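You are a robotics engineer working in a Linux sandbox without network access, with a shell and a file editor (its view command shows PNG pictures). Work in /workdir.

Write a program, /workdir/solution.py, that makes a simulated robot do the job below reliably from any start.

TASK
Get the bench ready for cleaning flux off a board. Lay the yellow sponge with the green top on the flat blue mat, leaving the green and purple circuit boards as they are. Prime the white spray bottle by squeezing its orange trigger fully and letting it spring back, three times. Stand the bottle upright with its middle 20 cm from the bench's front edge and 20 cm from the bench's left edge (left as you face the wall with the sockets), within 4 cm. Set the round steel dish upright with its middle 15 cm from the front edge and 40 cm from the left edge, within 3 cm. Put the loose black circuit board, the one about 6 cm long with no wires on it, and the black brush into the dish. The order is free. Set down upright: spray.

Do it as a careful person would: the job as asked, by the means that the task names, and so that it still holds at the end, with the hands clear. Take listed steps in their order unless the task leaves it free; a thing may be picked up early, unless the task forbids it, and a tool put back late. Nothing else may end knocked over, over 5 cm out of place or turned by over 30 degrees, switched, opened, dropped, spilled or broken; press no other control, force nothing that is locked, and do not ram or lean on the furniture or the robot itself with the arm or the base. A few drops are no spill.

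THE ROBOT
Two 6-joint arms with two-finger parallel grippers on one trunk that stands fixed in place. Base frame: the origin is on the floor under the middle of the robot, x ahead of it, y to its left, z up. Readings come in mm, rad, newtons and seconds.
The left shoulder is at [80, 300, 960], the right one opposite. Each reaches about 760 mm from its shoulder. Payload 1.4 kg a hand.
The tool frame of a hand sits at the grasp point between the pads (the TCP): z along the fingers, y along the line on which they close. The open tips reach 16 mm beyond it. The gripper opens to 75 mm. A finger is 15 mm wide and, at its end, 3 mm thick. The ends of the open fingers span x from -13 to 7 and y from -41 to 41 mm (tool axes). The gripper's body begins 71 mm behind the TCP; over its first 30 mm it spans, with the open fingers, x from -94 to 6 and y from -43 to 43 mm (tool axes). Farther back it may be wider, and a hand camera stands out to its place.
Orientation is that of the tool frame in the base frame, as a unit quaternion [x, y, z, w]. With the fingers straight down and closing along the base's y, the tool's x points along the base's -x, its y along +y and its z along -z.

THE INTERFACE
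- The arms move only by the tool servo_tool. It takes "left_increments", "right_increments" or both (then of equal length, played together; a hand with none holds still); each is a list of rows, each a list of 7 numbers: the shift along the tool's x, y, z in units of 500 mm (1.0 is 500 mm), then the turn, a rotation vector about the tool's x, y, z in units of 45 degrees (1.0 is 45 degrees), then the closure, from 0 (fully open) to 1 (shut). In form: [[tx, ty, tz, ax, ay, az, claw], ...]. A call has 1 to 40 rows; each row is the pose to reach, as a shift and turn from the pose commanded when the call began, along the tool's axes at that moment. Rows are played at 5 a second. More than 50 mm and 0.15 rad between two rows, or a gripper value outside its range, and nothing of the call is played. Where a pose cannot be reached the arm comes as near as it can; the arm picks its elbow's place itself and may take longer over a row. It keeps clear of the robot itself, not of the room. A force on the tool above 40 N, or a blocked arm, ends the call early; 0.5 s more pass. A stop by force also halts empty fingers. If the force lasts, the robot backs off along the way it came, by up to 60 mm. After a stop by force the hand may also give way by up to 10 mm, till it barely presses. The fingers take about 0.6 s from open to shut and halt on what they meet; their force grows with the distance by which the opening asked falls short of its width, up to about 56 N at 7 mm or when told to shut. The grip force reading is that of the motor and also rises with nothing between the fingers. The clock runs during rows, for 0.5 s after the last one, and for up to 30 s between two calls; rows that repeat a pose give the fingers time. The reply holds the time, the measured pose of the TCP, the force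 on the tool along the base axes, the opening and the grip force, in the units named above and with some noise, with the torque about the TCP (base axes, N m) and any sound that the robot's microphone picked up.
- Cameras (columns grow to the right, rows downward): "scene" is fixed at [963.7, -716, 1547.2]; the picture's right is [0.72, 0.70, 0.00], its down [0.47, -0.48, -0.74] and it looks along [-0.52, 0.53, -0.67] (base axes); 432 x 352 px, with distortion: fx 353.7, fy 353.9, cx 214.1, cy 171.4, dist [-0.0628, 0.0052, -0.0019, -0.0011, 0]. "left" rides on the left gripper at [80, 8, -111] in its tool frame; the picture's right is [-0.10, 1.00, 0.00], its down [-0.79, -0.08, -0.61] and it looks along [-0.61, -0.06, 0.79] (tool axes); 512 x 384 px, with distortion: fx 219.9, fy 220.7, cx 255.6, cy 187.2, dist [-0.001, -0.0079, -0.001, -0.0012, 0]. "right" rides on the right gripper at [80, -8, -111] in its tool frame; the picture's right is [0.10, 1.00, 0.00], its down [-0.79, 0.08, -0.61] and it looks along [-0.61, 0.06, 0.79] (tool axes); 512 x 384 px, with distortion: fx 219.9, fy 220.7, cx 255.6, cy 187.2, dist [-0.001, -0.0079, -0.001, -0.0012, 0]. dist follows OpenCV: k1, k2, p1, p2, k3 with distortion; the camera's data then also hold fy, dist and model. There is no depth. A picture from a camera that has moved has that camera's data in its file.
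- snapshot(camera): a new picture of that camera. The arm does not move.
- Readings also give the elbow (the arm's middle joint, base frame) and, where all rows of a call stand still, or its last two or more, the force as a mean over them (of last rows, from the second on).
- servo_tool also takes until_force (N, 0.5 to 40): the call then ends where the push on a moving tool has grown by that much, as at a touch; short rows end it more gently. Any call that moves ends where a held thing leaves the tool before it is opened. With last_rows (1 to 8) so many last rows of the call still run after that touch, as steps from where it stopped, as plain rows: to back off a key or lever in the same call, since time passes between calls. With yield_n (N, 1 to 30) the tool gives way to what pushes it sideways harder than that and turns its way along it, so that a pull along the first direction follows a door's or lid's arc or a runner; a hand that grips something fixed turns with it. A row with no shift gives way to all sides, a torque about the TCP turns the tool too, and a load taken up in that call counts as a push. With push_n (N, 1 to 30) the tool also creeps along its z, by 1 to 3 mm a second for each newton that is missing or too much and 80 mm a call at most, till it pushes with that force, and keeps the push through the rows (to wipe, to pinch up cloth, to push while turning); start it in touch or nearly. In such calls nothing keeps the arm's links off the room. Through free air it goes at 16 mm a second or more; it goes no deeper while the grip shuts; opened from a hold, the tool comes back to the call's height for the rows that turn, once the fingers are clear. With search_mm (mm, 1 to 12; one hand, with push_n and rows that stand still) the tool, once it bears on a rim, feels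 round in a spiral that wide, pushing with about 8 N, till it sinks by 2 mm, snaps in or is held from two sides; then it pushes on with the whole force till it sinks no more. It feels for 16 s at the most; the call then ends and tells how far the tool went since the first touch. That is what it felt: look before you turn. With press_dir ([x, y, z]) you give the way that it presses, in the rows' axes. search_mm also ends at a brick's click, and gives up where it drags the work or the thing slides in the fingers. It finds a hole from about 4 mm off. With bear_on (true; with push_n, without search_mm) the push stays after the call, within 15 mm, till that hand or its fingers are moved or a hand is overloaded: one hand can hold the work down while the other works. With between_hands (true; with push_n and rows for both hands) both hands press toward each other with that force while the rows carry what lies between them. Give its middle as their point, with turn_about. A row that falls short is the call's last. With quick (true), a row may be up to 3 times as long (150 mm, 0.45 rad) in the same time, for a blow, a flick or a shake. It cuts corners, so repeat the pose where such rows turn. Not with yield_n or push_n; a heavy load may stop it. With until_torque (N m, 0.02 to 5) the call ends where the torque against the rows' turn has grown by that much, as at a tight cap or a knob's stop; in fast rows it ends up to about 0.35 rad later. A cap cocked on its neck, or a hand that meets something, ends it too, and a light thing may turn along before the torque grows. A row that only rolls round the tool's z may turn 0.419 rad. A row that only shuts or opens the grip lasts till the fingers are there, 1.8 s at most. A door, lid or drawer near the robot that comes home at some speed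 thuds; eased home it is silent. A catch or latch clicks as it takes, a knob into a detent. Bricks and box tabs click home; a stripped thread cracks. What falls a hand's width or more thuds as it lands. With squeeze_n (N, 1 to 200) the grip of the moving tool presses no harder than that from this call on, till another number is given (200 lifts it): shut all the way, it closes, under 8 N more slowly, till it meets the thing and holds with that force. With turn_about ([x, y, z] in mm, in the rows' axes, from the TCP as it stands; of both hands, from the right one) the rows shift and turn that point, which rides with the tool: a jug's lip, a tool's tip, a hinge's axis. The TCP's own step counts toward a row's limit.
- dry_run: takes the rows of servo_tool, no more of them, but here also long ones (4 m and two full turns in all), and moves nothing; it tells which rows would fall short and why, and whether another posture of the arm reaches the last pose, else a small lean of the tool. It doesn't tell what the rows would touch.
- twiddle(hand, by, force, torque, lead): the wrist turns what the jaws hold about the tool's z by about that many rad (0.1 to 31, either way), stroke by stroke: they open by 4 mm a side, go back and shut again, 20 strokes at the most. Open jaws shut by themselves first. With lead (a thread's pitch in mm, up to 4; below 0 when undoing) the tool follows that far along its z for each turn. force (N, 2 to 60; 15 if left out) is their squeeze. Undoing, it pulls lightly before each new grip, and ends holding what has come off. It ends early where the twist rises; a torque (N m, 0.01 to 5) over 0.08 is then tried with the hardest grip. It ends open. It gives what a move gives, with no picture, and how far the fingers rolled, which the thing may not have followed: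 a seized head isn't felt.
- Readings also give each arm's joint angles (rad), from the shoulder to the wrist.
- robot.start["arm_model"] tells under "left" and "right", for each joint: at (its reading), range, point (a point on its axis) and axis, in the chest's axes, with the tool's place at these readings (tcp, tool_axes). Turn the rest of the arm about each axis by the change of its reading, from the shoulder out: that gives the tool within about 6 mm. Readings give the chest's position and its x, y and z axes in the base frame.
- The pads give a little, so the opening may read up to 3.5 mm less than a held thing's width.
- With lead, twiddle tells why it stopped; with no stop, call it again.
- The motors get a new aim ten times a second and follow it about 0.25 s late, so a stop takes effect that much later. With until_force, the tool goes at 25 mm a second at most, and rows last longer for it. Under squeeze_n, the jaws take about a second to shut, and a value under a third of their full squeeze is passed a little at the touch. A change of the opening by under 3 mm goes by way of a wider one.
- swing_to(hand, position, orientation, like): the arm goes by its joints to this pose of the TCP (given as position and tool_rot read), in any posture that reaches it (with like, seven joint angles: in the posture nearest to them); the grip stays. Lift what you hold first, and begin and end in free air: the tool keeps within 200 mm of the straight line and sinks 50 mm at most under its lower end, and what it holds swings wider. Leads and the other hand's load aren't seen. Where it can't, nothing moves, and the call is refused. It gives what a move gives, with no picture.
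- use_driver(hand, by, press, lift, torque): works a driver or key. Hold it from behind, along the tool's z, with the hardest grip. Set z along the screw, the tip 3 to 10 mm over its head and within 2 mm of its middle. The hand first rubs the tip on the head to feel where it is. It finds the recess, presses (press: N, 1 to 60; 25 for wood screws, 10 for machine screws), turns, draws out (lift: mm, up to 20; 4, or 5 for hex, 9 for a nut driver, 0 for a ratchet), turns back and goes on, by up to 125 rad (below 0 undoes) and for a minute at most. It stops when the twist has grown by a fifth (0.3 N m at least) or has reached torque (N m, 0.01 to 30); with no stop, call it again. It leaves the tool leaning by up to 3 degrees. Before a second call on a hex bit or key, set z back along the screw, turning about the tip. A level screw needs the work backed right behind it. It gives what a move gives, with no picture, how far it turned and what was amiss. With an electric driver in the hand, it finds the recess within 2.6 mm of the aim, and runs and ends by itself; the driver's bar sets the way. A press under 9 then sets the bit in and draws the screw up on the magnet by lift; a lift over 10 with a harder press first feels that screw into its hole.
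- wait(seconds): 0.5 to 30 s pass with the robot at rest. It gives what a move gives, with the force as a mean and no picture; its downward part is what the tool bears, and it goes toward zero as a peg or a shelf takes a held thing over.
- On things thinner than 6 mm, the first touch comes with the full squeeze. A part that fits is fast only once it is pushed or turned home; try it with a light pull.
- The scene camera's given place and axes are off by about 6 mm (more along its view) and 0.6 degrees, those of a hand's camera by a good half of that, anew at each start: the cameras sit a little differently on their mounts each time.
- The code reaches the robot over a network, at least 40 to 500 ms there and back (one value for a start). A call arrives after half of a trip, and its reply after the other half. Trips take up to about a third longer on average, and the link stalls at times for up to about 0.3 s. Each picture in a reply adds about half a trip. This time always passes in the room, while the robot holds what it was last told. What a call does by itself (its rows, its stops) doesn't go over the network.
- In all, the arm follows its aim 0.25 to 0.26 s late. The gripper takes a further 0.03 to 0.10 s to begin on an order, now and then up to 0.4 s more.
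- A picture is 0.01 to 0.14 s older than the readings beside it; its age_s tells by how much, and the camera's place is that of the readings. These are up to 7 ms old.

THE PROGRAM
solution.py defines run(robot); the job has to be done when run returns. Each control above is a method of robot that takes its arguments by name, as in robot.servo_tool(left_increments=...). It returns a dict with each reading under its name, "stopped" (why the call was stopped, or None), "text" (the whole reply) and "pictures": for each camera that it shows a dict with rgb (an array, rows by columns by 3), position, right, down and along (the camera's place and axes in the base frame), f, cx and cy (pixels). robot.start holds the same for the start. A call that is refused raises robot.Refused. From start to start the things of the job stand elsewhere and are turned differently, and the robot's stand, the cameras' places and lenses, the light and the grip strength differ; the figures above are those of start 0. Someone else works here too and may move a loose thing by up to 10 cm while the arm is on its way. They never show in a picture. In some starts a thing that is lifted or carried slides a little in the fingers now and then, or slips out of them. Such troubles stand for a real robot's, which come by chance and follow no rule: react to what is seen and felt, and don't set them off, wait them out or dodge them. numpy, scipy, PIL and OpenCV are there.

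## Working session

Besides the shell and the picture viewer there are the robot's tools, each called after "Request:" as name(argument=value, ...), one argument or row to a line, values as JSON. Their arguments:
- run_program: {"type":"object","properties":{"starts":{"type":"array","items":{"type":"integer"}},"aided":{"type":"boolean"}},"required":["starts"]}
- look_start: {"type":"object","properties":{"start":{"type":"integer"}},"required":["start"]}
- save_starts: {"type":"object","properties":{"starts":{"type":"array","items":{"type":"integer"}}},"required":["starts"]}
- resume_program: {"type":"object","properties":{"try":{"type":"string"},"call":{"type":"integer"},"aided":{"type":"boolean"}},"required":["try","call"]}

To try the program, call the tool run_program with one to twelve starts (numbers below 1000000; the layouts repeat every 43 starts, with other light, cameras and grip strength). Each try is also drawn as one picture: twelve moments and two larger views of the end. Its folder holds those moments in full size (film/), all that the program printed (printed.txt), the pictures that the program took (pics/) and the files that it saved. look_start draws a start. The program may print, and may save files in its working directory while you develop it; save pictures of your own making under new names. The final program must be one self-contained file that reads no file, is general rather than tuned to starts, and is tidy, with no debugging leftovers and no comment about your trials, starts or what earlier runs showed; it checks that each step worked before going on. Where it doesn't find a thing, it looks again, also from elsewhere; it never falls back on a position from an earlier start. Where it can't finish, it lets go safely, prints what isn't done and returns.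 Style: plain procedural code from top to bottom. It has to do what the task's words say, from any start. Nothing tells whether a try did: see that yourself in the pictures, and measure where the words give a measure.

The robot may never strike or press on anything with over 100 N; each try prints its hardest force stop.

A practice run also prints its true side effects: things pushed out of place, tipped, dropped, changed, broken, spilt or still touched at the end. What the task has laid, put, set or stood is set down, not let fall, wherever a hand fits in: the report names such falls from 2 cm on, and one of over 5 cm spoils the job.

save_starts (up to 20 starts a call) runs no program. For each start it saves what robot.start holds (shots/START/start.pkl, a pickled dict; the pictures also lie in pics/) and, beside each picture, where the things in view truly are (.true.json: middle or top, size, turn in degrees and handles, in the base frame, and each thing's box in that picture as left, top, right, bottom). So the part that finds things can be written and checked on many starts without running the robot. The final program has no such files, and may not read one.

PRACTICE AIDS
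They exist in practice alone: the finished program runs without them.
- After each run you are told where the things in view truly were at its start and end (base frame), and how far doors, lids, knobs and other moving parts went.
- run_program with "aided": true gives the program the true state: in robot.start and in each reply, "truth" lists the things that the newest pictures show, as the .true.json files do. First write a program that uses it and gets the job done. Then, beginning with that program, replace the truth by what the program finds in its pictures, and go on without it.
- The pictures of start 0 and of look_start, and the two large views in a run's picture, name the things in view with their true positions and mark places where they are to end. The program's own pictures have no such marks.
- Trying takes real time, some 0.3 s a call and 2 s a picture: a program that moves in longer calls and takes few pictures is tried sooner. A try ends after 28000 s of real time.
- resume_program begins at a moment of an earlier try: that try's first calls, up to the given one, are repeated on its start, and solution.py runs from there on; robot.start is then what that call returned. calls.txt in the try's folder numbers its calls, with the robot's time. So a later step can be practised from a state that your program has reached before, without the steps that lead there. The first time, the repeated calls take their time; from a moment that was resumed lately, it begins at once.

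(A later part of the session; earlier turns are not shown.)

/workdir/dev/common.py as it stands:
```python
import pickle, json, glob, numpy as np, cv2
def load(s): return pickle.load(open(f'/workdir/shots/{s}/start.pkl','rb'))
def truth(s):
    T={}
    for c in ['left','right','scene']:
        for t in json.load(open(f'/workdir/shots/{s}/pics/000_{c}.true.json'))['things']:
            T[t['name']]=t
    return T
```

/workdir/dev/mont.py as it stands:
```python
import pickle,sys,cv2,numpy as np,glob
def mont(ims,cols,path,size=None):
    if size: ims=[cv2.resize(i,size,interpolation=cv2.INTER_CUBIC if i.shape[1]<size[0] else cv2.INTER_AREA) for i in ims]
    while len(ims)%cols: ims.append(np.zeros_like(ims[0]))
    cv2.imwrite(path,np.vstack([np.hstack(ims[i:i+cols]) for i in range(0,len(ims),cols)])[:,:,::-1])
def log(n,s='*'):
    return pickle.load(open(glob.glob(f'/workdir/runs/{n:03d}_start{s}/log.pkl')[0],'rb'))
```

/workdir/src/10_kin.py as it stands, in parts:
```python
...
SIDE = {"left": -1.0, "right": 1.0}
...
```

Request:
run_program(
  starts=[1,4,7,10,12,16,17,18,20,22,24,27],
  aided=true,
)

```text
start 1: the program ran to its end; ended at 152 s after 75 calls; force stops 0; side effects: none; picture: runs/007_start1/film.png
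truly, at the start (base frame, mm): sponge middle [386.0, 40.0, 816.0]; blue heat-proof board middle [675.0, 80.0, 802.0], turned -90.0 degrees; flux remover spray middle [538.0, 329.0, 912.0], turned -29.0 degrees; flux remover spray trigger middle [511.0, 344.0, 980.0], turned to -0.0 degrees (shut 0.0, open 20.0); bench left corner top [500.0, 170.0, 800.0], turned -90.0 degrees; parts dish middle [469.0, -127.0, 821.0], turned -130.0 degrees; spare controller board middle [555.0, -333.0, 806.0], turned 78.0 degrees; flux brush middle [450.0, -417.0, 805.0], turned 105.0 degrees; M3 screw middle [665.0, -214.0, 803.0], turned -160.0 degrees; black shrink sleeve middle [745.0, -220.0, 802.0], turned 10.0 degrees; red shrink sleeve middle [770.0, -180.0, 802.0], turned -25.0 degrees; green power board middle [675.0, 120.0, 809.0], turned -84.0 degrees; purple pasted board middle [665.0, 15.0, 806.0], turned -98.0 degrees
truly, at the end (base frame, mm): sponge middle [386.0, 40.0, 816.0]; blue heat-proof board middle [675.0, 80.0, 802.0], turned -90.0 degrees; flux remover spray middle [538.0, 329.0, 912.0], turned -29.0 degrees; flux remover spray trigger middle [511.0, 344.0, 980.0], turned to -0.0 degrees (shut 0.0, open 20.0); bench left corner top [500.0, 170.0, 800.0], turned -90.0 degrees; parts dish middle [469.0, -127.0, 821.0], turned -130.0 degrees; spare controller board middle [555.0, -333.0, 806.0], turned 78.0 degrees; flux brush middle [450.0, -417.0, 805.0], turned 105.0 degrees
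truly, parts that move: flux remover spray trigger turns from 0 (shut) to 20 (open) degrees: -0 at the start, -0 to -0 on the way, -0 at the end
True
True
calibration left 499 0.29 0.88
calibration right 427 0.23 0.58
True [673.72  78.51  -1.57] [327.49 400.61  -0.  ] {'name': 'blue heat-proof board', 'centre': [675.0, 80.0, 802.0], 'size': [260.0, 140.0, 4.0], 'yaw': -90.0, 'tilt': 0, 'foot_top_z': [800.0, 804.0]} {'name': 'bench left corner', 'top': [500.0, 170.0, 800.0], 'size': [400.0, 280.0], 'yaw': -90.0}
resync left [ 0.01 -0.65 -0.02  0.49 -0.35  0.3 ] [ 0.01 -0.55 -0.02  0.29 -0.15  0.1 ] 9.400000000000006 None
resync right [-0.19 -0.35  0.18 -0.61 -0.15 -0.6 ] [ 0.11 -0.15  0.18 -0.21  0.05  0.1 ] 1.0 None

start 4: the program ran to its end; ended at 176 s after 75 calls; force stops 0; side effects: none; picture: runs/007_start4/film.png
truly, at the start (base frame, mm): sponge middle [432.0, 173.0, 816.0]; blue heat-proof board middle [725.0, 80.0, 802.0], turned -90.0 degrees; flux remover spray middle [524.0, 314.0, 912.0], turned -55.0 degrees; flux remover spray trigger middle [507.0, 339.0, 980.0], turned to -0.0 degrees (shut 0.0, open 20.0); bench left corner top [550.0, 170.0, 800.0], turned -90.0 degrees; parts dish middle [535.0, -70.0, 821.0], turned -10.0 degrees; spare controller board middle [721.0, -115.0, 806.0], turned 107.0 degrees; flux brush middle [440.0, -328.0, 805.0], turned 7.0 degrees; black shrink sleeve middle [795.0, -220.0, 802.0], turned 10.0 degrees; red shrink sleeve middle [820.0, -180.0, 802.0], turned -25.0 degrees
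truly, at the end (base frame, mm): sponge middle [432.0, 173.0, 816.0]; blue heat-proof board middle [725.0, 80.0, 802.0], turned -90.0 degrees; flux remover spray middle [524.0, 314.0, 912.0], turned -55.0 degrees; flux remover spray trigger middle [507.0, 339.0, 980.0], turned to -0.0 degrees (shut 0.0, open 20.0); bench left corner top [550.0, 170.0, 800.0], turned -90.0 degrees; parts dish middle [535.0, -70.0, 821.0], turned -10.0 degrees; spare controller board middle [721.0, -115.0, 806.0], turned 107.0 degrees; flux brush middle [440.0, -328.0, 805.0], turned 7.0 degrees
truly, parts that move: flux remover spray trigger turns from 0 (shut) to 20 (open) degrees: -0 at the start, -0 to -0 on the way, -0 at the end
True
True
calibration left 510 0.3 1.12
calibration right 416 0.26 0.75
True [734.53  79.59   1.57] [390.21 401.74  -0.  ] {'name': 'blue heat-proof board', 'centre': [725.0, 80.0, 802.0], 'size': [260.0, 140.0, 4.0], 'yaw': -90.0, 'tilt': 0, 'foot_top_z': [800.0, 804.0]} {'name': 'bench left corner', 'top': [550.0, 170.0, 800.0], 'size': [400.0, 280.0], 'yaw': -90.0}
resync left [ 1.01 -1.75  1.98 -0.21  0.55  1.1 ] [ 0.31 -0.15  0.88 -0.21  0.15  0.3 ] 10.700000000000003 None
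resync right [ 0.11 -0.55 -0.02 -0.71  0.15  0.4 ] [ 0.11 -0.35 -0.02 -0.61  0.35  0.3 ] 1.2999999999999972 None

start 7: the program ran to its end; ended at 165 s after 76 calls; force stops 0; side effects: none; picture: runs/007_start7/film.png
truly, at the start (base frame, mm): sponge middle [445.0, 123.0, 816.0]; blue heat-proof board middle [675.0, 80.0, 802.0], turned -90.0 degrees; flux remover spray middle [442.0, 285.0, 912.0], turned 100.0 degrees; flux remover spray trigger middle [447.0, 254.0, 980.0], turned to -0.0 degrees (shut 0.0, open 20.0); bench left corner top [500.0, 170.0, 800.0], turned -90.0 degrees; parts dish middle [413.0, -163.0, 821.0], turned -1.0 degrees; spare controller board middle [566.0, -312.0, 806.0], turned 72.0 degrees; flux brush middle [475.0, -411.0, 805.0], turned 85.0 degrees
truly, at the end (base frame, mm): sponge middle [445.0, 123.0, 816.0]; blue heat-proof board middle [675.0, 80.0, 802.0], turned -90.0 degrees; flux remover spray middle [442.0, 285.0, 912.0], turned 100.0 degrees; flux remover spray trigger middle [447.0, 254.0, 980.0], turned to -0.0 degrees (shut 0.0, open 20.0); bench left corner top [500.0, 170.0, 800.0], turned -90.0 degrees; parts dish middle [413.0, -163.0, 821.0], turned -1.0 degrees; spare controller board middle [566.0, -312.0, 806.0], turned 72.0 degrees; flux brush middle [475.0, -411.0, 805.0], turned 85.0 degrees
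truly, parts that move: flux remover spray trigger turns from 0 (shut) to 20 (open) degrees: -0 at the start, -0 to -0 on the way, -0 at the end
True
True
calibration left 450 0.28 0.73
calibration right 443 0.27 0.7
True [678.69  84.9   -1.57] [331.44 407.19   0.  ] {'name': 'blue heat-proof board', 'centre': [675.0, 80.0, 802.0], 'size': [260.0, 140.0, 4.0], 'yaw': -90.0, 'tilt': 0, 'foot_top_z': [800.0, 804.0]} {'name': 'bench left corner', 'top': [500.0, 170.0, 800.0], 'size': [400.0, 280.0], 'yaw': -90.0}
resync left [ 0.31 -1.55  0.88  0.49  0.15  0.1 ] [ 0.11 -0.65  0.68  0.29  0.35 -0.1 ] 10.599999999999994 None
resync right [-0.39 -0.65 -0.02 -0.01 -0.55 -0.9 ] [ 0.31 -0.15  0.18 -0.01  0.35  0.3 ] 1.1000000000000085 None

start 10: the program ran to its end; ended at 187 s after 76 calls; force stops 0; side effects: none; picture: runs/007_start10/film.png
truly, at the start (base frame, mm): sponge middle [434.0, -45.0, 816.0]; blue heat-proof board middle [625.0, -20.0, 802.0], turned -90.0 degrees; flux remover spray middle [399.0, 166.0, 912.0], turned -19.0 degrees; flux remover spray trigger middle [370.0, 176.0, 980.0], turned to -0.0 degrees (shut 0.0, open 20.0); bench left corner top [450.0, 70.0, 800.0], turned -90.0 degrees; parts dish middle [364.0, -241.0, 821.0], turned -75.0 degrees; spare controller board middle [553.0, -326.0, 806.0], turned 129.0 degrees; flux brush middle [504.0, -324.0, 805.0], turned -92.0 degrees; purple pasted board middle [615.0, -85.0, 806.0], turned -98.0 degrees
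truly, at the end (base frame, mm): sponge middle [434.0, -45.0, 816.0]; blue heat-proof board middle [625.0, -20.0, 802.0], turned -90.0 degrees; flux remover spray middle [399.0, 166.0, 912.0], turned -19.0 degrees; flux remover spray trigger middle [370.0, 176.0, 980.0], turned to -0.0 degrees (shut 0.0, open 20.0); bench left corner top [450.0, 70.0, 800.0], turned -90.0 degrees; parts dish middle [364.0, -241.0, 821.0], turned -75.0 degrees; spare controller board middle [553.0, -326.0, 806.0], turned 129.0 degrees; flux brush middle [504.0, -324.0, 805.0], turned -92.0 degrees
truly, parts that move: flux remover spray trigger turns from 0 (shut) to 20 (open) degrees: -0 at the start, -0 to -0 on the way, -0 at the end; station heat dial turns from -80 (shut) to 80 (open) degrees: -80 at the start, -80 to -80 on the way, -80 at the end; hot plate power key slides from 0 (shut) to 2 (open) mm: -0 at the start, -0 to -0 on the way, -0 at the end; station power key slides from 0 (shut) to 2 (open) mm: -0 at the start, -0 to -0 on the way, -0 at the end
True
True
calibration left 453 0.27 0.86
calibration right 441 0.3 0.73
True [625.33 -20.85  -1.57] [279.65 300.97  -0.  ] {'name': 'blue heat-proof board', 'centre': [625.0, -20.0, 802.0], 'size': [260.0, 140.0, 4.0], 'yaw': -90.0, 'tilt': 0, 'foot_top_z': [800.0, 804.0]} {'name': 'bench left corner', 'top': [450.0, 70.0, 800.0], 'size': [400.0, 280.0], 'yaw': -90.0}
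resync left [-0.19  0.75  0.18  0.29 -0.55 -0.3 ] [ 0.11  0.75  0.18  0.29 -0.15 -0.1 ] 11.200000000000003 None
resync right [-1.09 -0.85 -0.02  0.49 -0.65 -1.3 ] [-0.59 -0.65 -0.02  0.29 -0.55 -0.8 ] 1.0999999999999943 None

start 12: the program ran to its end; ended at 152 s after 75 calls; force stops 0; side effects: none; picture: runs/007_start12/film.png
truly, at the start (base frame, mm): sponge middle [364.0, 74.0, 816.0]; blue heat-proof board middle [675.0, 80.0, 802.0], turned -90.0 degrees; flux remover spray middle [519.0, 270.0, 912.0], turned -102.0 degrees; flux remover spray trigger middle [525.0, 300.0, 980.0], turned to -0.0 degrees (shut 0.0, open 20.0); bench left corner top [500.0, 170.0, 800.0], turned -90.0 degrees; parts dish middle [472.0, -190.0, 821.0], turned -175.0 degrees; spare controller board middle [675.0, -93.0, 806.0], turned 66.0 degrees; flux brush middle [457.0, -428.0, 805.0], turned -134.0 degrees; M3 screw middle [665.0, -214.0, 803.0], turned -160.0 degrees; black shrink sleeve middle [745.0, -220.0, 802.0], turned 10.0 degrees; red shrink sleeve middle [770.0, -180.0, 802.0], turned -25.0 degrees; purple pasted board middle [665.0, 15.0, 806.0], turned -98.0 degrees
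truly, at the end (base frame, mm): sponge middle [364.0, 74.0, 816.0]; blue heat-proof board middle [675.0, 80.0, 802.0], turned -90.0 degrees; flux remover spray middle [519.0, 270.0, 912.0], turned -102.0 degrees; flux remover spray trigger middle [525.0, 300.0, 980.0], turned to -0.0 degrees (shut 0.0, open 20.0); bench left corner top [500.0, 170.0, 800.0], turned -90.0 degrees; parts dish middle [472.0, -190.0, 821.0], turned -175.0 degrees; spare controller board middle [675.0, -93.0, 806.0], turned 66.0 degrees; flux brush middle [457.0, -428.0, 805.0], turned -134.0 degrees
truly, parts that move: flux remover spray trigger turns from 0 (shut) to 20 (open) degrees: -0 at the start, -0 to -0 on the way, -0 at the end
True
True
calibration left 469 0.24 0.64
calibration right 416 0.25 0.86
True [674.38  80.43  -1.57] [328.44 404.    -0.  ] {'name': 'blue heat-proof board', 'centre': [675.0, 80.0, 802.0], 'size': [260.0, 140.0, 4.0], 'yaw': -90.0, 'tilt': 0, 'foot_top_z': [800.0, 804.0]} {'name': 'bench left corner', 'top': [500.0, 170.0, 800.0], 'size': [400.0, 280.0], 'yaw': -90.0}
resync left [ 0.01 -1.25  0.58 -0.01  0.35 -0.1 ] [ 0.11 -0.15  0.58  0.09  0.35 -0.1 ] 9.599999999999994 None
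resync right [-0.89 -1.75  0.58  0.09 -0.65 -1.5 ] [-0.19 -0.55  0.58  0.09  0.05 -0.1 ] 0.9000000000000057 None

start 16: the program ran to its end; ended at 166 s after 77 calls; force stops 0; side effects: none; picture: runs/007_start16/film.png
truly, at the start (base frame, mm): sponge middle [539.0, 37.0, 816.0]; blue heat-proof board middle [733.0, 65.0, 802.0], turned 87.0 degrees; flux remover spray middle [486.0, 291.0, 912.0], turned -178.0 degrees; flux remover spray trigger middle [516.0, 292.0, 980.0], turned to -0.0 degrees (shut 0.0, open 20.0); bench left corner top [550.0, 170.0, 800.0], turned -90.0 degrees; parts dish middle [478.0, -280.0, 821.0], turned -85.0 degrees; spare controller board middle [645.0, -326.0, 806.0], turned -174.0 degrees; flux brush middle [586.0, -378.0, 805.0], turned 95.0 degrees
truly, at the end (base frame, mm): sponge middle [539.0, 37.0, 816.0]; blue heat-proof board middle [733.0, 65.0, 802.0], turned 87.0 degrees; flux remover spray middle [486.0, 291.0, 912.0], turned -178.0 degrees; flux remover spray trigger middle [516.0, 292.0, 980.0], turned to -0.0 degrees (shut 0.0, open 20.0); bench left corner top [550.0, 170.0, 800.0], turned -90.0 degrees; parts dish middle [478.0, -280.0, 821.0], turned -85.0 degrees; spare controller board middle [645.0, -326.0, 806.0], turned -174.0 degrees; flux brush middle [586.0, -378.0, 805.0], turned 95.0 degrees
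truly, parts that move: flux remover spray trigger turns from 0 (shut) to 20 (open) degrees: -0 at the start, -0 to -0 on the way, -0 at the end; station heat dial turns from -80 (shut) to 80 (open) degrees: -80 at the start, -80 to -80 on the way, -80 at the end
True
True
calibration left 469 0.31 0.92
calibration right 396 0.19 0.66
True [730.85  68.94   1.53] [377.03 404.42   0.  ] {'name': 'blue heat-proof board', 'centre': [733.0, 65.0, 802.0], 'size': [260.0, 140.0, 4.0], 'yaw': 87.0, 'tilt': 0, 'foot_top_z': [800.0, 804.0]} {'name': 'bench left corner', 'top': [550.0, 170.0, 800.0], 'size': [400.0, 280.0], 'yaw': -90.0}
resync left [-0.39 -0.65  0.68  0.29 -0.55 -0.6 ] [-0.19 -0.35  0.68  0.29 -0.35 -0.4 ] 10.0 None
resync right [ 0.01  0.15 -0.52  0.29 -0.15  0.3 ] [ 0.01  0.15 -0.52  0.09  0.05  0.4 ] 0.8999999999999915 None

start 17: the program ran to its end; ended at 161 s after 78 calls; force stops 0; side effects: none; picture: runs/007_start17/film.png
truly, at the start (base frame, mm): sponge middle [533.0, 206.0, 816.0]; blue heat-proof board middle [725.0, 80.0, 802.0], turned -90.0 degrees; flux remover spray middle [419.0, 336.0, 912.0], turned -3.0 degrees; flux remover spray trigger middle [388.0, 338.0, 980.0], turned to -0.0 degrees (shut 0.0, open 20.0); bench left corner top [550.0, 170.0, 800.0], turned -90.0 degrees; parts dish middle [467.0, -82.0, 821.0], turned -105.0 degrees; spare controller board middle [653.0, -261.0, 806.0], turned 115.0 degrees; flux brush middle [427.0, -383.0, 805.0], turned -130.0 degrees; green power board middle [725.0, 120.0, 809.0], turned -84.0 degrees; iron cord middle [805.0, 352.0, 806.0]; purple pasted board middle [715.0, 15.0, 806.0], turned -98.0 degrees; soldering iron middle [850.0, 174.0, 840.0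], turned -90.0 degrees; M3 screw middle [749.0, -191.0, 803.0], turned -50.0 degrees; iron stand middle [850.0, 170.0, 825.0], turned -90.0 degrees; black shrink sleeve middle [795.0, -220.0, 802.0], turned 10.0 degrees; red shrink sleeve middle [820.0, -180.0, 802.0], turned -25.0 degrees
truly, at the end (base frame, mm): sponge middle [533.0, 206.0, 816.0]; blue heat-proof board middle [725.0, 80.0, 802.0], turned -90.0 degrees; flux remover spray middle [419.0, 336.0, 912.0], turned -3.0 degrees; flux remover spray trigger middle [388.0, 338.0, 980.0], turned to -0.0 degrees (shut 0.0, open 20.0); bench left corner top [550.0, 170.0, 800.0], turned -90.0 degrees; parts dish middle [467.0, -82.0, 821.0], turned -105.0 degrees; spare controller board middle [653.0, -261.0, 806.0], turned 115.0 degrees; flux brush middle [427.0, -383.0, 805.0], turned -130.0 degrees
truly, parts that move: flux remover spray trigger turns from 0 (shut) to 20 (open) degrees: -0 at the start, -0 to -0 on the way, -0 at the end; station heat dial turns from -80 (shut) to 80 (open) degrees: -80 at the start, -80 to -80 on the way, -80 at the end; station power key slides from 0 (shut) to 2 (open) mm: -0 at the start, -0 to -0 on the way, -0 at the end; fume fan power key slides from 0 (shut) to 2 (open) mm: -0 at the start, -0 to -0 on the way, -0 at the end; hot plate power key slides from 0 (shut) to 2 (open) mm: -0 at the start, -0 to -0 on the way, -0 at the end
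True
True
calibration left 498 0.36 1.0
calibration right 419 0.28 0.98
True [724.51  84.27  -1.57] [376.05 405.73   0.  ] {'name': 'blue heat-proof board', 'centre': [725.0, 80.0, 802.0], 'size': [260.0, 140.0, 4.0], 'yaw': -90.0, 'tilt': 0, 'foot_top_z': [800.0, 804.0]} {'name': 'bench left corner', 'top': [550.0, 170.0, 800.0], 'size': [400.0, 280.0], 'yaw': -90.0}
resync left [-0.39 -0.85  0.88 -0.01 -0.15 -0.6 ] [ 0.01 -0.35  0.68 -0.01  0.05 -0.3 ] 10.299999999999997 None
resync right [ 0.71 -0.65 -0.32  0.79  0.15  0.3 ] [ 0.31 -0.55 -0.32  0.09  0.35  0.1 ] 0.7999999999999972 None

start 18: the program ran to its end; ended at 168 s after 75 calls; force stops 0; side effects: none; picture: runs/007_start18/film.png
truly, at the start (base frame, mm): sponge middle [529.0, -13.0, 816.0]; blue heat-proof board middle [721.0, -18.0, 802.0], turned 92.0 degrees; flux remover spray middle [507.0, 229.0, 912.0], turned -94.0 degrees; flux remover spray trigger middle [509.0, 260.0, 980.0], turned to -0.0 degrees (shut 0.0, open 20.0); bench left corner top [550.0, 120.0, 800.0], turned -90.0 degrees; parts dish middle [504.0, -197.0, 821.0], turned -133.0 degrees; spare controller board middle [643.0, -220.0, 806.0], turned -74.0 degrees; flux brush middle [543.0, -428.0, 805.0], turned -179.0 degrees
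truly, at the end (base frame, mm): sponge middle [529.0, -13.0, 816.0]; blue heat-proof board middle [721.0, -18.0, 802.0], turned 92.0 degrees; flux remover spray middle [507.0, 229.0, 912.0], turned -94.0 degrees; flux remover spray trigger middle [509.0, 260.0, 980.0], turned to -0.0 degrees (shut 0.0, open 20.0); bench left corner top [550.0, 120.0, 800.0], turned -90.0 degrees; parts dish middle [504.0, -197.0, 821.0], turned -133.0 degrees; spare controller board middle [643.0, -220.0, 806.0], turned -74.0 degrees; flux brush middle [543.0, -428.0, 805.0], turned -179.0 degrees
truly, parts that move: flux remover spray trigger turns from 0 (shut) to 20 (open) degrees: -0 at the start, -0 to -0 on the way, -0 at the end
True
True
calibration left 492 0.37 0.91
calibration right 403 0.29 0.77
True [729.67 -16.98  -1.54] [386.73 351.37   0.  ] {'name': 'blue heat-proof board', 'centre': [721.0, -18.0, 802.0], 'size': [260.0, 140.0, 4.0], 'yaw': 92.0, 'tilt': 0, 'foot_top_z': [800.0, 804.0]} {'name': 'bench left corner', 'top': [550.0, 120.0, 800.0], 'size': [400.0, 280.0], 'yaw': -90.0}
resync left [ 1.21  0.85 -0.82  0.09  0.15  0.6 ] [ 0.31  0.55 -0.52 -0.01  0.15  0.3 ] 10.100000000000009 None
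resync right [ 0.51 -1.25  0.38  0.29 -0.15  0.3 ] [ 0.01 -0.35  0.18  0.29 -0.35 -0.1 ] 1.0999999999999943 None

start 20: the program ran to its end; ended at 147 s after 75 calls; force stops 0; side effects: none; picture: runs/007_start20/film.png
truly, at the start (base frame, mm): sponge middle [310.0, 76.0, 816.0]; blue heat-proof board middle [625.0, 80.0, 802.0], turned -90.0 degrees; flux remover spray middle [472.0, 349.0, 912.0], turned -62.0 degrees; flux remover spray trigger middle [458.0, 376.0, 980.0], turned to -0.0 degrees (shut 0.0, open 20.0); bench left corner top [450.0, 170.0, 800.0], turned -90.0 degrees; parts dish middle [415.0, -97.0, 821.0], turned -5.0 degrees; spare controller board middle [545.0, -117.0, 806.0], turned -78.0 degrees; flux brush middle [356.0, -261.0, 805.0], turned -49.0 degrees; M3 screw middle [615.0, -214.0, 803.0], turned -160.0 degrees; black shrink sleeve middle [695.0, -220.0, 802.0], turned 10.0 degrees; red shrink sleeve middle [720.0, -180.0, 802.0], turned -25.0 degrees; purple pasted board middle [615.0, 15.0, 806.0], turned -98.0 degrees; green power board middle [625.0, 120.0, 809.0], turned -84.0 degrees; motor driver board middle [786.0, -473.0, 804.0], turned -12.0 degrees; solder reel middle [750.0, -61.0, 814.0], turned -90.0 degrees; black wire spool middle [800.0, -135.0, 814.0], turned -65.0 degrees
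truly, at the end (base frame, mm): sponge middle [310.0, 76.0, 816.0]; blue heat-proof board middle [625.0, 80.0, 802.0], turned -90.0 degrees; flux remover spray middle [472.0, 349.0, 912.0], turned -62.0 degrees; flux remover spray trigger middle [458.0, 376.0, 980.0], turned to -0.0 degrees (shut 0.0, open 20.0); bench left corner top [450.0, 170.0, 800.0], turned -90.0 degrees; parts dish middle [415.0, -97.0, 821.0], turned -5.0 degrees; spare controller board middle [545.0, -117.0, 806.0], turned -78.0 degrees; flux brush middle [356.0, -261.0, 805.0], turned -49.0 degrees
truly, parts that move: flux remover spray trigger turns from 0 (shut) to 20 (open) degrees: -0 at the start, -0 to -0 on the way, -0 at the end; station power key slides from 0 (shut) to 2 (open) mm: -0 at the start, -0 to -0 on the way, -0 at the end; station heat dial turns from -80 (shut) to 80 (open) degrees: -80 at the start, -80 to -80 on the way, -80 at the end; fume fan power key slides from 0 (shut) to 2 (open) mm: -0 at the start, -0 to -0 on the way, -0 at the end
True
True
calibration left 458 0.32 1.03
calibration right 467 0.31 1.51
True [625.08  80.82  -1.57] [279.08 401.16   0.  ] {'name': 'blue heat-proof board', 'centre': [625.0, 80.0, 802.0], 'size': [260.0, 140.0, 4.0], 'yaw': -90.0, 'tilt': 0, 'foot_top_z': [800.0, 804.0]} {'name': 'bench left corner', 'top': [450.0, 170.0, 800.0], 'size': [400.0, 280.0], 'yaw': -90.0}
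resync left [-1.09 -0.55  0.18  0.09 -0.55 -1.1 ] [-0.59 -0.35  0.38  0.09 -0.35 -0.4 ] 11.5 None
resync right [ 0.01  0.55 -2.22  1.19  0.05  0.1 ] [ 0.01  0.05 -0.52  0.29  0.05  0.1 ] 0.7999999999999972 None

start 22: the program ran to its end; ended at 116 s after 55 calls; force stops 0; side effects: none; picture: runs/007_start22/film.png
truly, at the start (base frame, mm): sponge middle [557.0, -10.0, 816.0]; blue heat-proof board middle [731.0, 72.0, 802.0], turned 90.0 degrees; flux remover spray middle [588.0, 227.0, 912.0], turned 75.0 degrees; flux remover spray trigger middle [580.0, 197.0, 980.0], turned to -0.0 degrees (shut 0.0, open 20.0); bench left corner top [550.0, 120.0, 800.0], turned -90.0 degrees; parts dish middle [518.0, -238.0, 821.0], turned 47.0 degrees; spare controller board middle [711.0, -132.0, 806.0], turned -47.0 degrees; flux brush middle [452.0, -423.0, 805.0], turned 153.0 degrees
truly, at the end (base frame, mm): sponge middle [557.0, -10.0, 816.0]; blue heat-proof board middle [731.0, 72.0, 802.0], turned 90.0 degrees; flux remover spray middle [588.0, 227.0, 912.0], turned 75.0 degrees; flux remover spray trigger middle [580.0, 197.0, 980.0], turned to -0.0 degrees (shut 0.0, open 20.0); bench left corner top [550.0, 120.0, 800.0], turned -90.0 degrees; parts dish middle [518.0, -238.0, 821.0], turned 47.0 degrees; spare controller board middle [711.0, -132.0, 806.0], turned -47.0 degrees; flux brush middle [452.0, -423.0, 805.0], turned 153.0 degrees
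truly, parts that move: flux remover spray trigger turns from 0 (shut) to 20 (open) degrees: -0 at the start, -0 to -0 on the way, -0 at the end; station heat dial turns from -80 (shut) to 80 (open) degrees: -80 at the start, -80 to -80 on the way, -80 at the end
True
True
calibration left 147 0.14 0.42
calibration right 132 0.11 0.37
True [728.72  78.24  -1.56] [374.91 355.42   0.01] {'name': 'blue heat-proof board', 'centre': [731.0, 72.0, 802.0], 'size': [260.0, 140.0, 4.0], 'yaw': 90.0, 'tilt': 0, 'foot_top_z': [800.0, 804.0]} {'name': 'bench left corner', 'top': [550.0, 120.0, 800.0], 'size': [400.0, 280.0], 'yaw': -90.0}
resync left [ 0.51 -0.85  1.38  0.09  0.35  0.4 ] [ 0.11 -0.55  0.88 -0.01  0.15  0.3 ] 5.200000000000003 None
resync right [-0.59 -1.05  1.28 -0.61  0.05 -0.3 ] [ 0.01 -0.65  1.08 -0.41  0.15 -0.1 ] 0.7999999999999972 None

start 24: the program ran to its end; ended at 150 s after 73 calls; force stops 0; side effects: none; picture: runs/007_start24/film.png
truly, at the start (base frame, mm): sponge middle [546.0, 44.0, 816.0]; blue heat-proof board middle [725.0, -20.0, 802.0], turned -90.0 degrees; flux remover spray middle [567.0, 160.0, 912.0], turned -172.0 degrees; flux remover spray trigger middle [598.0, 164.0, 980.0], turned to -0.0 degrees (shut 0.0, open 20.0); bench left corner top [550.0, 70.0, 800.0], turned -90.0 degrees; parts dish middle [481.0, -225.0, 821.0], turned 22.0 degrees; spare controller board middle [625.0, -238.0, 806.0], turned 10.0 degrees; flux brush middle [568.0, -438.0, 805.0], turned -36.0 degrees; iron cord middle [805.0, 252.0, 806.0]; green power board middle [725.0, 20.0, 809.0], turned -84.0 degrees
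truly, at the end (base frame, mm): sponge middle [546.0, 44.0, 816.0]; blue heat-proof board middle [725.0, -20.0, 802.0], turned -90.0 degrees; flux remover spray middle [567.0, 160.0, 912.0], turned -172.0 degrees; flux remover spray trigger middle [598.0, 164.0, 980.0], turned to -0.0 degrees (shut 0.0, open 20.0); bench left corner top [550.0, 70.0, 800.0], turned -90.0 degrees; parts dish middle [481.0, -225.0, 821.0], turned 22.0 degrees; spare controller board middle [625.0, -238.0, 806.0], turned 10.0 degrees; flux brush middle [568.0, -438.0, 805.0], turned -36.0 degrees
truly, parts that move: flux remover spray trigger turns from 0 (shut) to 20 (open) degrees: -0 at the start, -0 to -0 on the way, -0 at the end
True
True
calibration left 487 0.31 1.18
calibration right 433 0.26 0.56
True [718.16 -16.11  -1.56] [369.28 301.65   0.01] {'name': 'blue heat-proof board', 'centre': [725.0, -20.0, 802.0], 'size': [260.0, 140.0, 4.0], 'yaw': -90.0, 'tilt': 0, 'foot_top_z': [800.0, 804.0]} {'name': 'bench left corner', 'top': [550.0, 70.0, 800.0], 'size': [400.0, 280.0], 'yaw': -90.0}
resync left [  3.11  19.75 -12.02   7.49   4.15  -6.4 ] [ 0.71  0.55 -0.82  0.69  0.35 -0.4 ] 9.200000000000003 None
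resync right [ 0.11 -0.65 -0.02  0.29  0.35  0.4 ] [-0.19 -0.15 -0.02  0.29  0.15  0.1 ] 1.0 None

start 27: the program ran to its end; ended at 151 s after 76 calls; force stops 0; side effects: none; picture: runs/007_start27/film.png
truly, at the start (base frame, mm): sponge middle [409.0, 88.0, 816.0]; blue heat-proof board middle [675.0, 130.0, 802.0], turned -90.0 degrees; flux remover spray middle [472.0, 406.0, 912.0], turned -13.0 degrees; flux remover spray trigger middle [442.0, 413.0, 980.0], turned to -0.0 degrees (shut 0.0, open 20.0); bench left corner top [500.0, 220.0, 800.0], turned -90.0 degrees; parts dish middle [394.0, -236.0, 821.0], turned -11.0 degrees; spare controller board middle [569.0, -161.0, 806.0], turned -93.0 degrees; flux brush middle [444.0, -415.0, 805.0], turned 39.0 degrees; green power board middle [675.0, 170.0, 809.0], turned -84.0 degrees; purple pasted board middle [665.0, 65.0, 806.0], turned -98.0 degrees
truly, at the end (base frame, mm): sponge middle [409.0, 88.0, 816.0]; blue heat-proof board middle [675.0, 130.0, 802.0], turned -90.0 degrees; flux remover spray middle [472.0, 406.0, 912.0], turned -13.0 degrees; bench left corner top [500.0, 220.0, 800.0], turned -90.0 degrees; parts dish middle [394.0, -236.0, 821.0], turned -11.0 degrees; spare controller board middle [569.0, -161.0, 806.0], turned -93.0 degrees; flux brush middle [444.0, -415.0, 805.0], turned 39.0 degrees
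truly, parts that move: flux remover spray trigger turns from 0 (shut) to 20 (open) degrees: -0 at the start, -0 to -0 on the way, -0 at the end; station heat dial turns from -80 (shut) to 80 (open) degrees: -80 at the start, -80 to -80 on the way, -80 at the end; station power key slides from 0 (shut) to 2 (open) mm: -0 at the start, -0 to -0 on the way, -0 at the end; hot plate power key slides from 0 (shut) to 2 (open) mm: -0 at the start, -0 to -0 on the way, -0 at the end
True
True
calibration left 519 0.27 0.77
calibration right 409 0.25 0.68
True [680.21 131.28   1.57] [335.09 453.07  -0.  ] {'name': 'blue heat-proof board', 'centre': [675.0, 130.0, 802.0], 'size': [260.0, 140.0, 4.0], 'yaw': -90.0, 'tilt': 0, 'foot_top_z': [800.0, 804.0]} {'name': 'bench left corner', 'top': [500.0, 220.0, 800.0], 'size': [400.0, 280.0], 'yaw': -90.0}
resync left [ 0.31 -1.05  1.38 -0.01  0.15  0.1 ] [ 0.11 -0.15  0.68 -0.01  0.15 -0.1 ] 9.200000000000003 None
resync right [-0.59 -0.15 -0.72  0.69 -0.15 -0.8 ] [-0.19  0.05 -0.72  0.69 -0.15 -0.6 ] 0.8999999999999915 None
```

```bash
cd /workdir/dev; cat > t2.py <<'E'
from lib import *
for s in [1,4,7,10,12,16,17,18,20,22,24,27]:
    L=log(7,s);out=[]
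    for e in L:
        if e['name'] in SIDE:
            h=e['name'];q=np.delete(np.array(e['reply'][h+'_joint angles']),2)
            d=(q-e['state'][h]['aim'])*100
            out.append(np.abs(d).max())
            if s==24 and h=='left': print(e['tag'],e['state'][h]['aim'],d)
    print(s,np.round(out,1))
E
python3 t2.py; head -30 ../runs/007_start24/calls.txt | cut -c1-200
```

```text
1 [0.8 0.5 0.5 1.1 2.  1.6 1.4 1.4 1.5 0.8 0.4 0.8 0.7 0.4 0.7 1.7 1.4 0.8 0.5 0.7 1.  0.7 1.8 0.8 1.1 0.8 0.9 1.1 1.4 0.9]
4 [0.8 0.6 0.4 1.4 0.8 0.6 2.6 1.3 1.7 1.3 0.5 0.7 0.8 1.7 1.2 3.9 0.9 1.2 1.6 0.7 0.8 0.5 2.5 1.2 3.6 0.7 0.7 0.5 3.6 2.2]
7 [0.8 0.4 0.8 0.4 0.6 1.1 0.9 1.1 1.1 0.8 0.9 0.7 0.5 1.6 0.4 0.3 1.  1.  0.7 0.4 1.2 0.8 1.5 0.6 2.  0.9 1.1 0.9 0.5 1.5]
10 [0.8 0.5 0.8 1.2 1.  0.4 0.3 0.4 0.7 1.  1.4 1.2 0.7 0.9 2.2 0.8 1.3 0.4 2.9 1.4 1.7 0.2 0.6 0.3 0.8 1.2 0.7 1.5 1.  0.6]
12 [1.2 1.3 0.7 1.2 1.4 2.1 0.6 1.3 1.8 0.9 1.7 1.7 0.5 4.7 1.7 0.9 1.6 1.1 0.6 0.6 0.4 0.5 1.2 0.6 2.8 0.8 2.7 1.3 0.6 1.3]
16 [0.8 0.5 0.6 1.  1.1 0.5 1.  0.5 0.5 1.2 0.7 0.4 0.6 0.6 0.9 0.6 0.7 0.5 0.8 0.7 0.5 1.1 1.6 0.8 0.5 0.4 1.4 0.9 0.8 0.7]
17 [0.7 0.3 0.7 0.8 1.3 0.9 4.7 2.2 0.7 1.8 1.1 0.6 2.1 2.7 2.3 1.6 0.4 0.5 0.9 1.9 1.8 0.3 1.3 0.7 1.  1.4 2.2 0.5 2.  1.1]
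18 [1.1 0.7 0.5 1.2 1.3 1.3 2.4 1.8 1.8 1.  0.8 0.9 2.4 0.7 1.3 0.5 2.1 1.9 0.6 0.9 0.9 0.8 2.7 1.8 1.4 0.9 2.3 3.7 2.1 1.3]
20 [1.2 0.8 0.8 1.  0.4 0.6 1.5 1.6 0.5 1.3 1.5 1.2 0.8 1.1 0.4 2.3 0.8 0.7 0.8 0.4 0.8 0.6 0.7 1.4 0.7 0.5 1.1 0.7 2.2 1.1]
22 [1.1 0.6 1.5 0.3 1.5 1.7 0.7 1.1 3.5 0.5 1.5 0.4 4.5 0.7 3.7 1.2 2.1 0.6 1.9 1.1]
cal [-0.69 -0.43  1.83  1.37  1.59  0.01] [ 0.81 -0.65 -0.52  0.99  0.35  0.4 ]
cal [-0.95  0.19  2.    1.43  0.73 -0.94] [-0.07  0.69 -0.28  0.07  0.27  0.02]
cal [-0.27 -0.77  2.54  0.66  1.33  0.07] [-12.73  16.79  -9.9   13.49 -10.89 -17.62]
cal [0.61 0.7  0.74 1.08 1.6  0.13] [ -1.3   -2.07  11.59   0.85 -16.3   -1.89]
cal [0.73 0.9  1.14 0.28 2.27 0.29] [  4.01  -6.26  16.     3.69 -12.5    8.11]
cal [ 0.79  0.1   2.16 -0.1   2.1   0.54] [ -0.34  -6.36   4.22  12.72 -14.9    6.4 ]
cal [ 0.29 -0.43  1.92  1.22  1.66  0.83] [-15.6    9.32  -6.17   9.91 -15.51 -18.59]
cal [0.79 0.6  0.84 1.45 2.25 1.09] [ -3.09  -8.    16.83  -6.15 -16.23  -8.92]
cal [1.03 0.33 1.76 0.8  2.58 1.44] [  0.99  -9.31   9.2    0.9  -16.24  -3.74]
bottle [ 0.03  0.59  0.73  1.28  0.88 -1.  ] [ 0.26 -0.82  0.87 -2.31  0.32  0.78]
bottle [ 0.21  0.21  1.33  0.75  1.36 -0.3 ] [-0.75  0.27 -0.11  0.37 -0.89 -0.14]
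24 [ 1.   0.7 17.6 16.3 16.  14.9 18.6 16.8 16.2  1.2  0.4  0.6  1.3  1.7  0.7  0.5  1.3  1.5  2.3  0.9  4.   0.7  1.3  2.3  3.9  1.   0.8  1.2  0.9  2.8]
27 [1.5 0.7 2.8 0.8 1.1 1.2 1.1 2.2 0.6 0.9 1.  0.9 2.2 0.3 0.6 0.6 0.7 0.8 4.1 1.2 1.1 1.2 2.1 0.5 2.8 0.4 1.4 0.4 2.7 0.5]
1 2.7 s servo_tool
2 5.5 s servo_tool
3 5.8 s snapshot
4 6.9 s snapshot
5 12.9 s servo_tool
6 13.2 s snapshot
7 15.7 s servo_tool
8 15.9 s snapshot
9 22.4 s servo_tool
10 22.7 s snapshot
11 25.0 s servo_tool
12 25.2 s snapshot
13 27.4 s servo_tool
14 27.6 s snapshot
15 30.3 s servo_tool
16 30.5 s snapshot
17 33.0 s servo_tool
18 33.2 s snapshot
19 35.1 s servo_tool
20 35.3 s snapshot
21 39.9 s servo_tool
22 40.1 s snapshot
23 46.2 s servo_tool
24 46.4 s snapshot
25 48.8 s servo_tool
26 49.1 s snapshot
27 52.9 s servo_tool
28 53.2 s snapshot
29 55.6 s servo_tool
30 55.9 s snapshot
```

```bash
cd /workdir/dev; cat > t2.py <<'E'
from lib import *
ims=[]
for s in [1,4,7,10,12,16,17,18,20,22,24,27]:
    L=log(7,s)
    ims.append(L[-1]['pic']['rgb'])
mont(ims,4,'a.png')
ims=[]
for s in [4,10,16,22]:
    L=log(7,s)
    for t in ('dish','board','brush','mat'):
        ims.append([e for e in L if e['tag']==t][0]['pic']['rgb'])
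mont(ims,4,'b.png')
E
python3 t2.py
```

```text
(no output)
```

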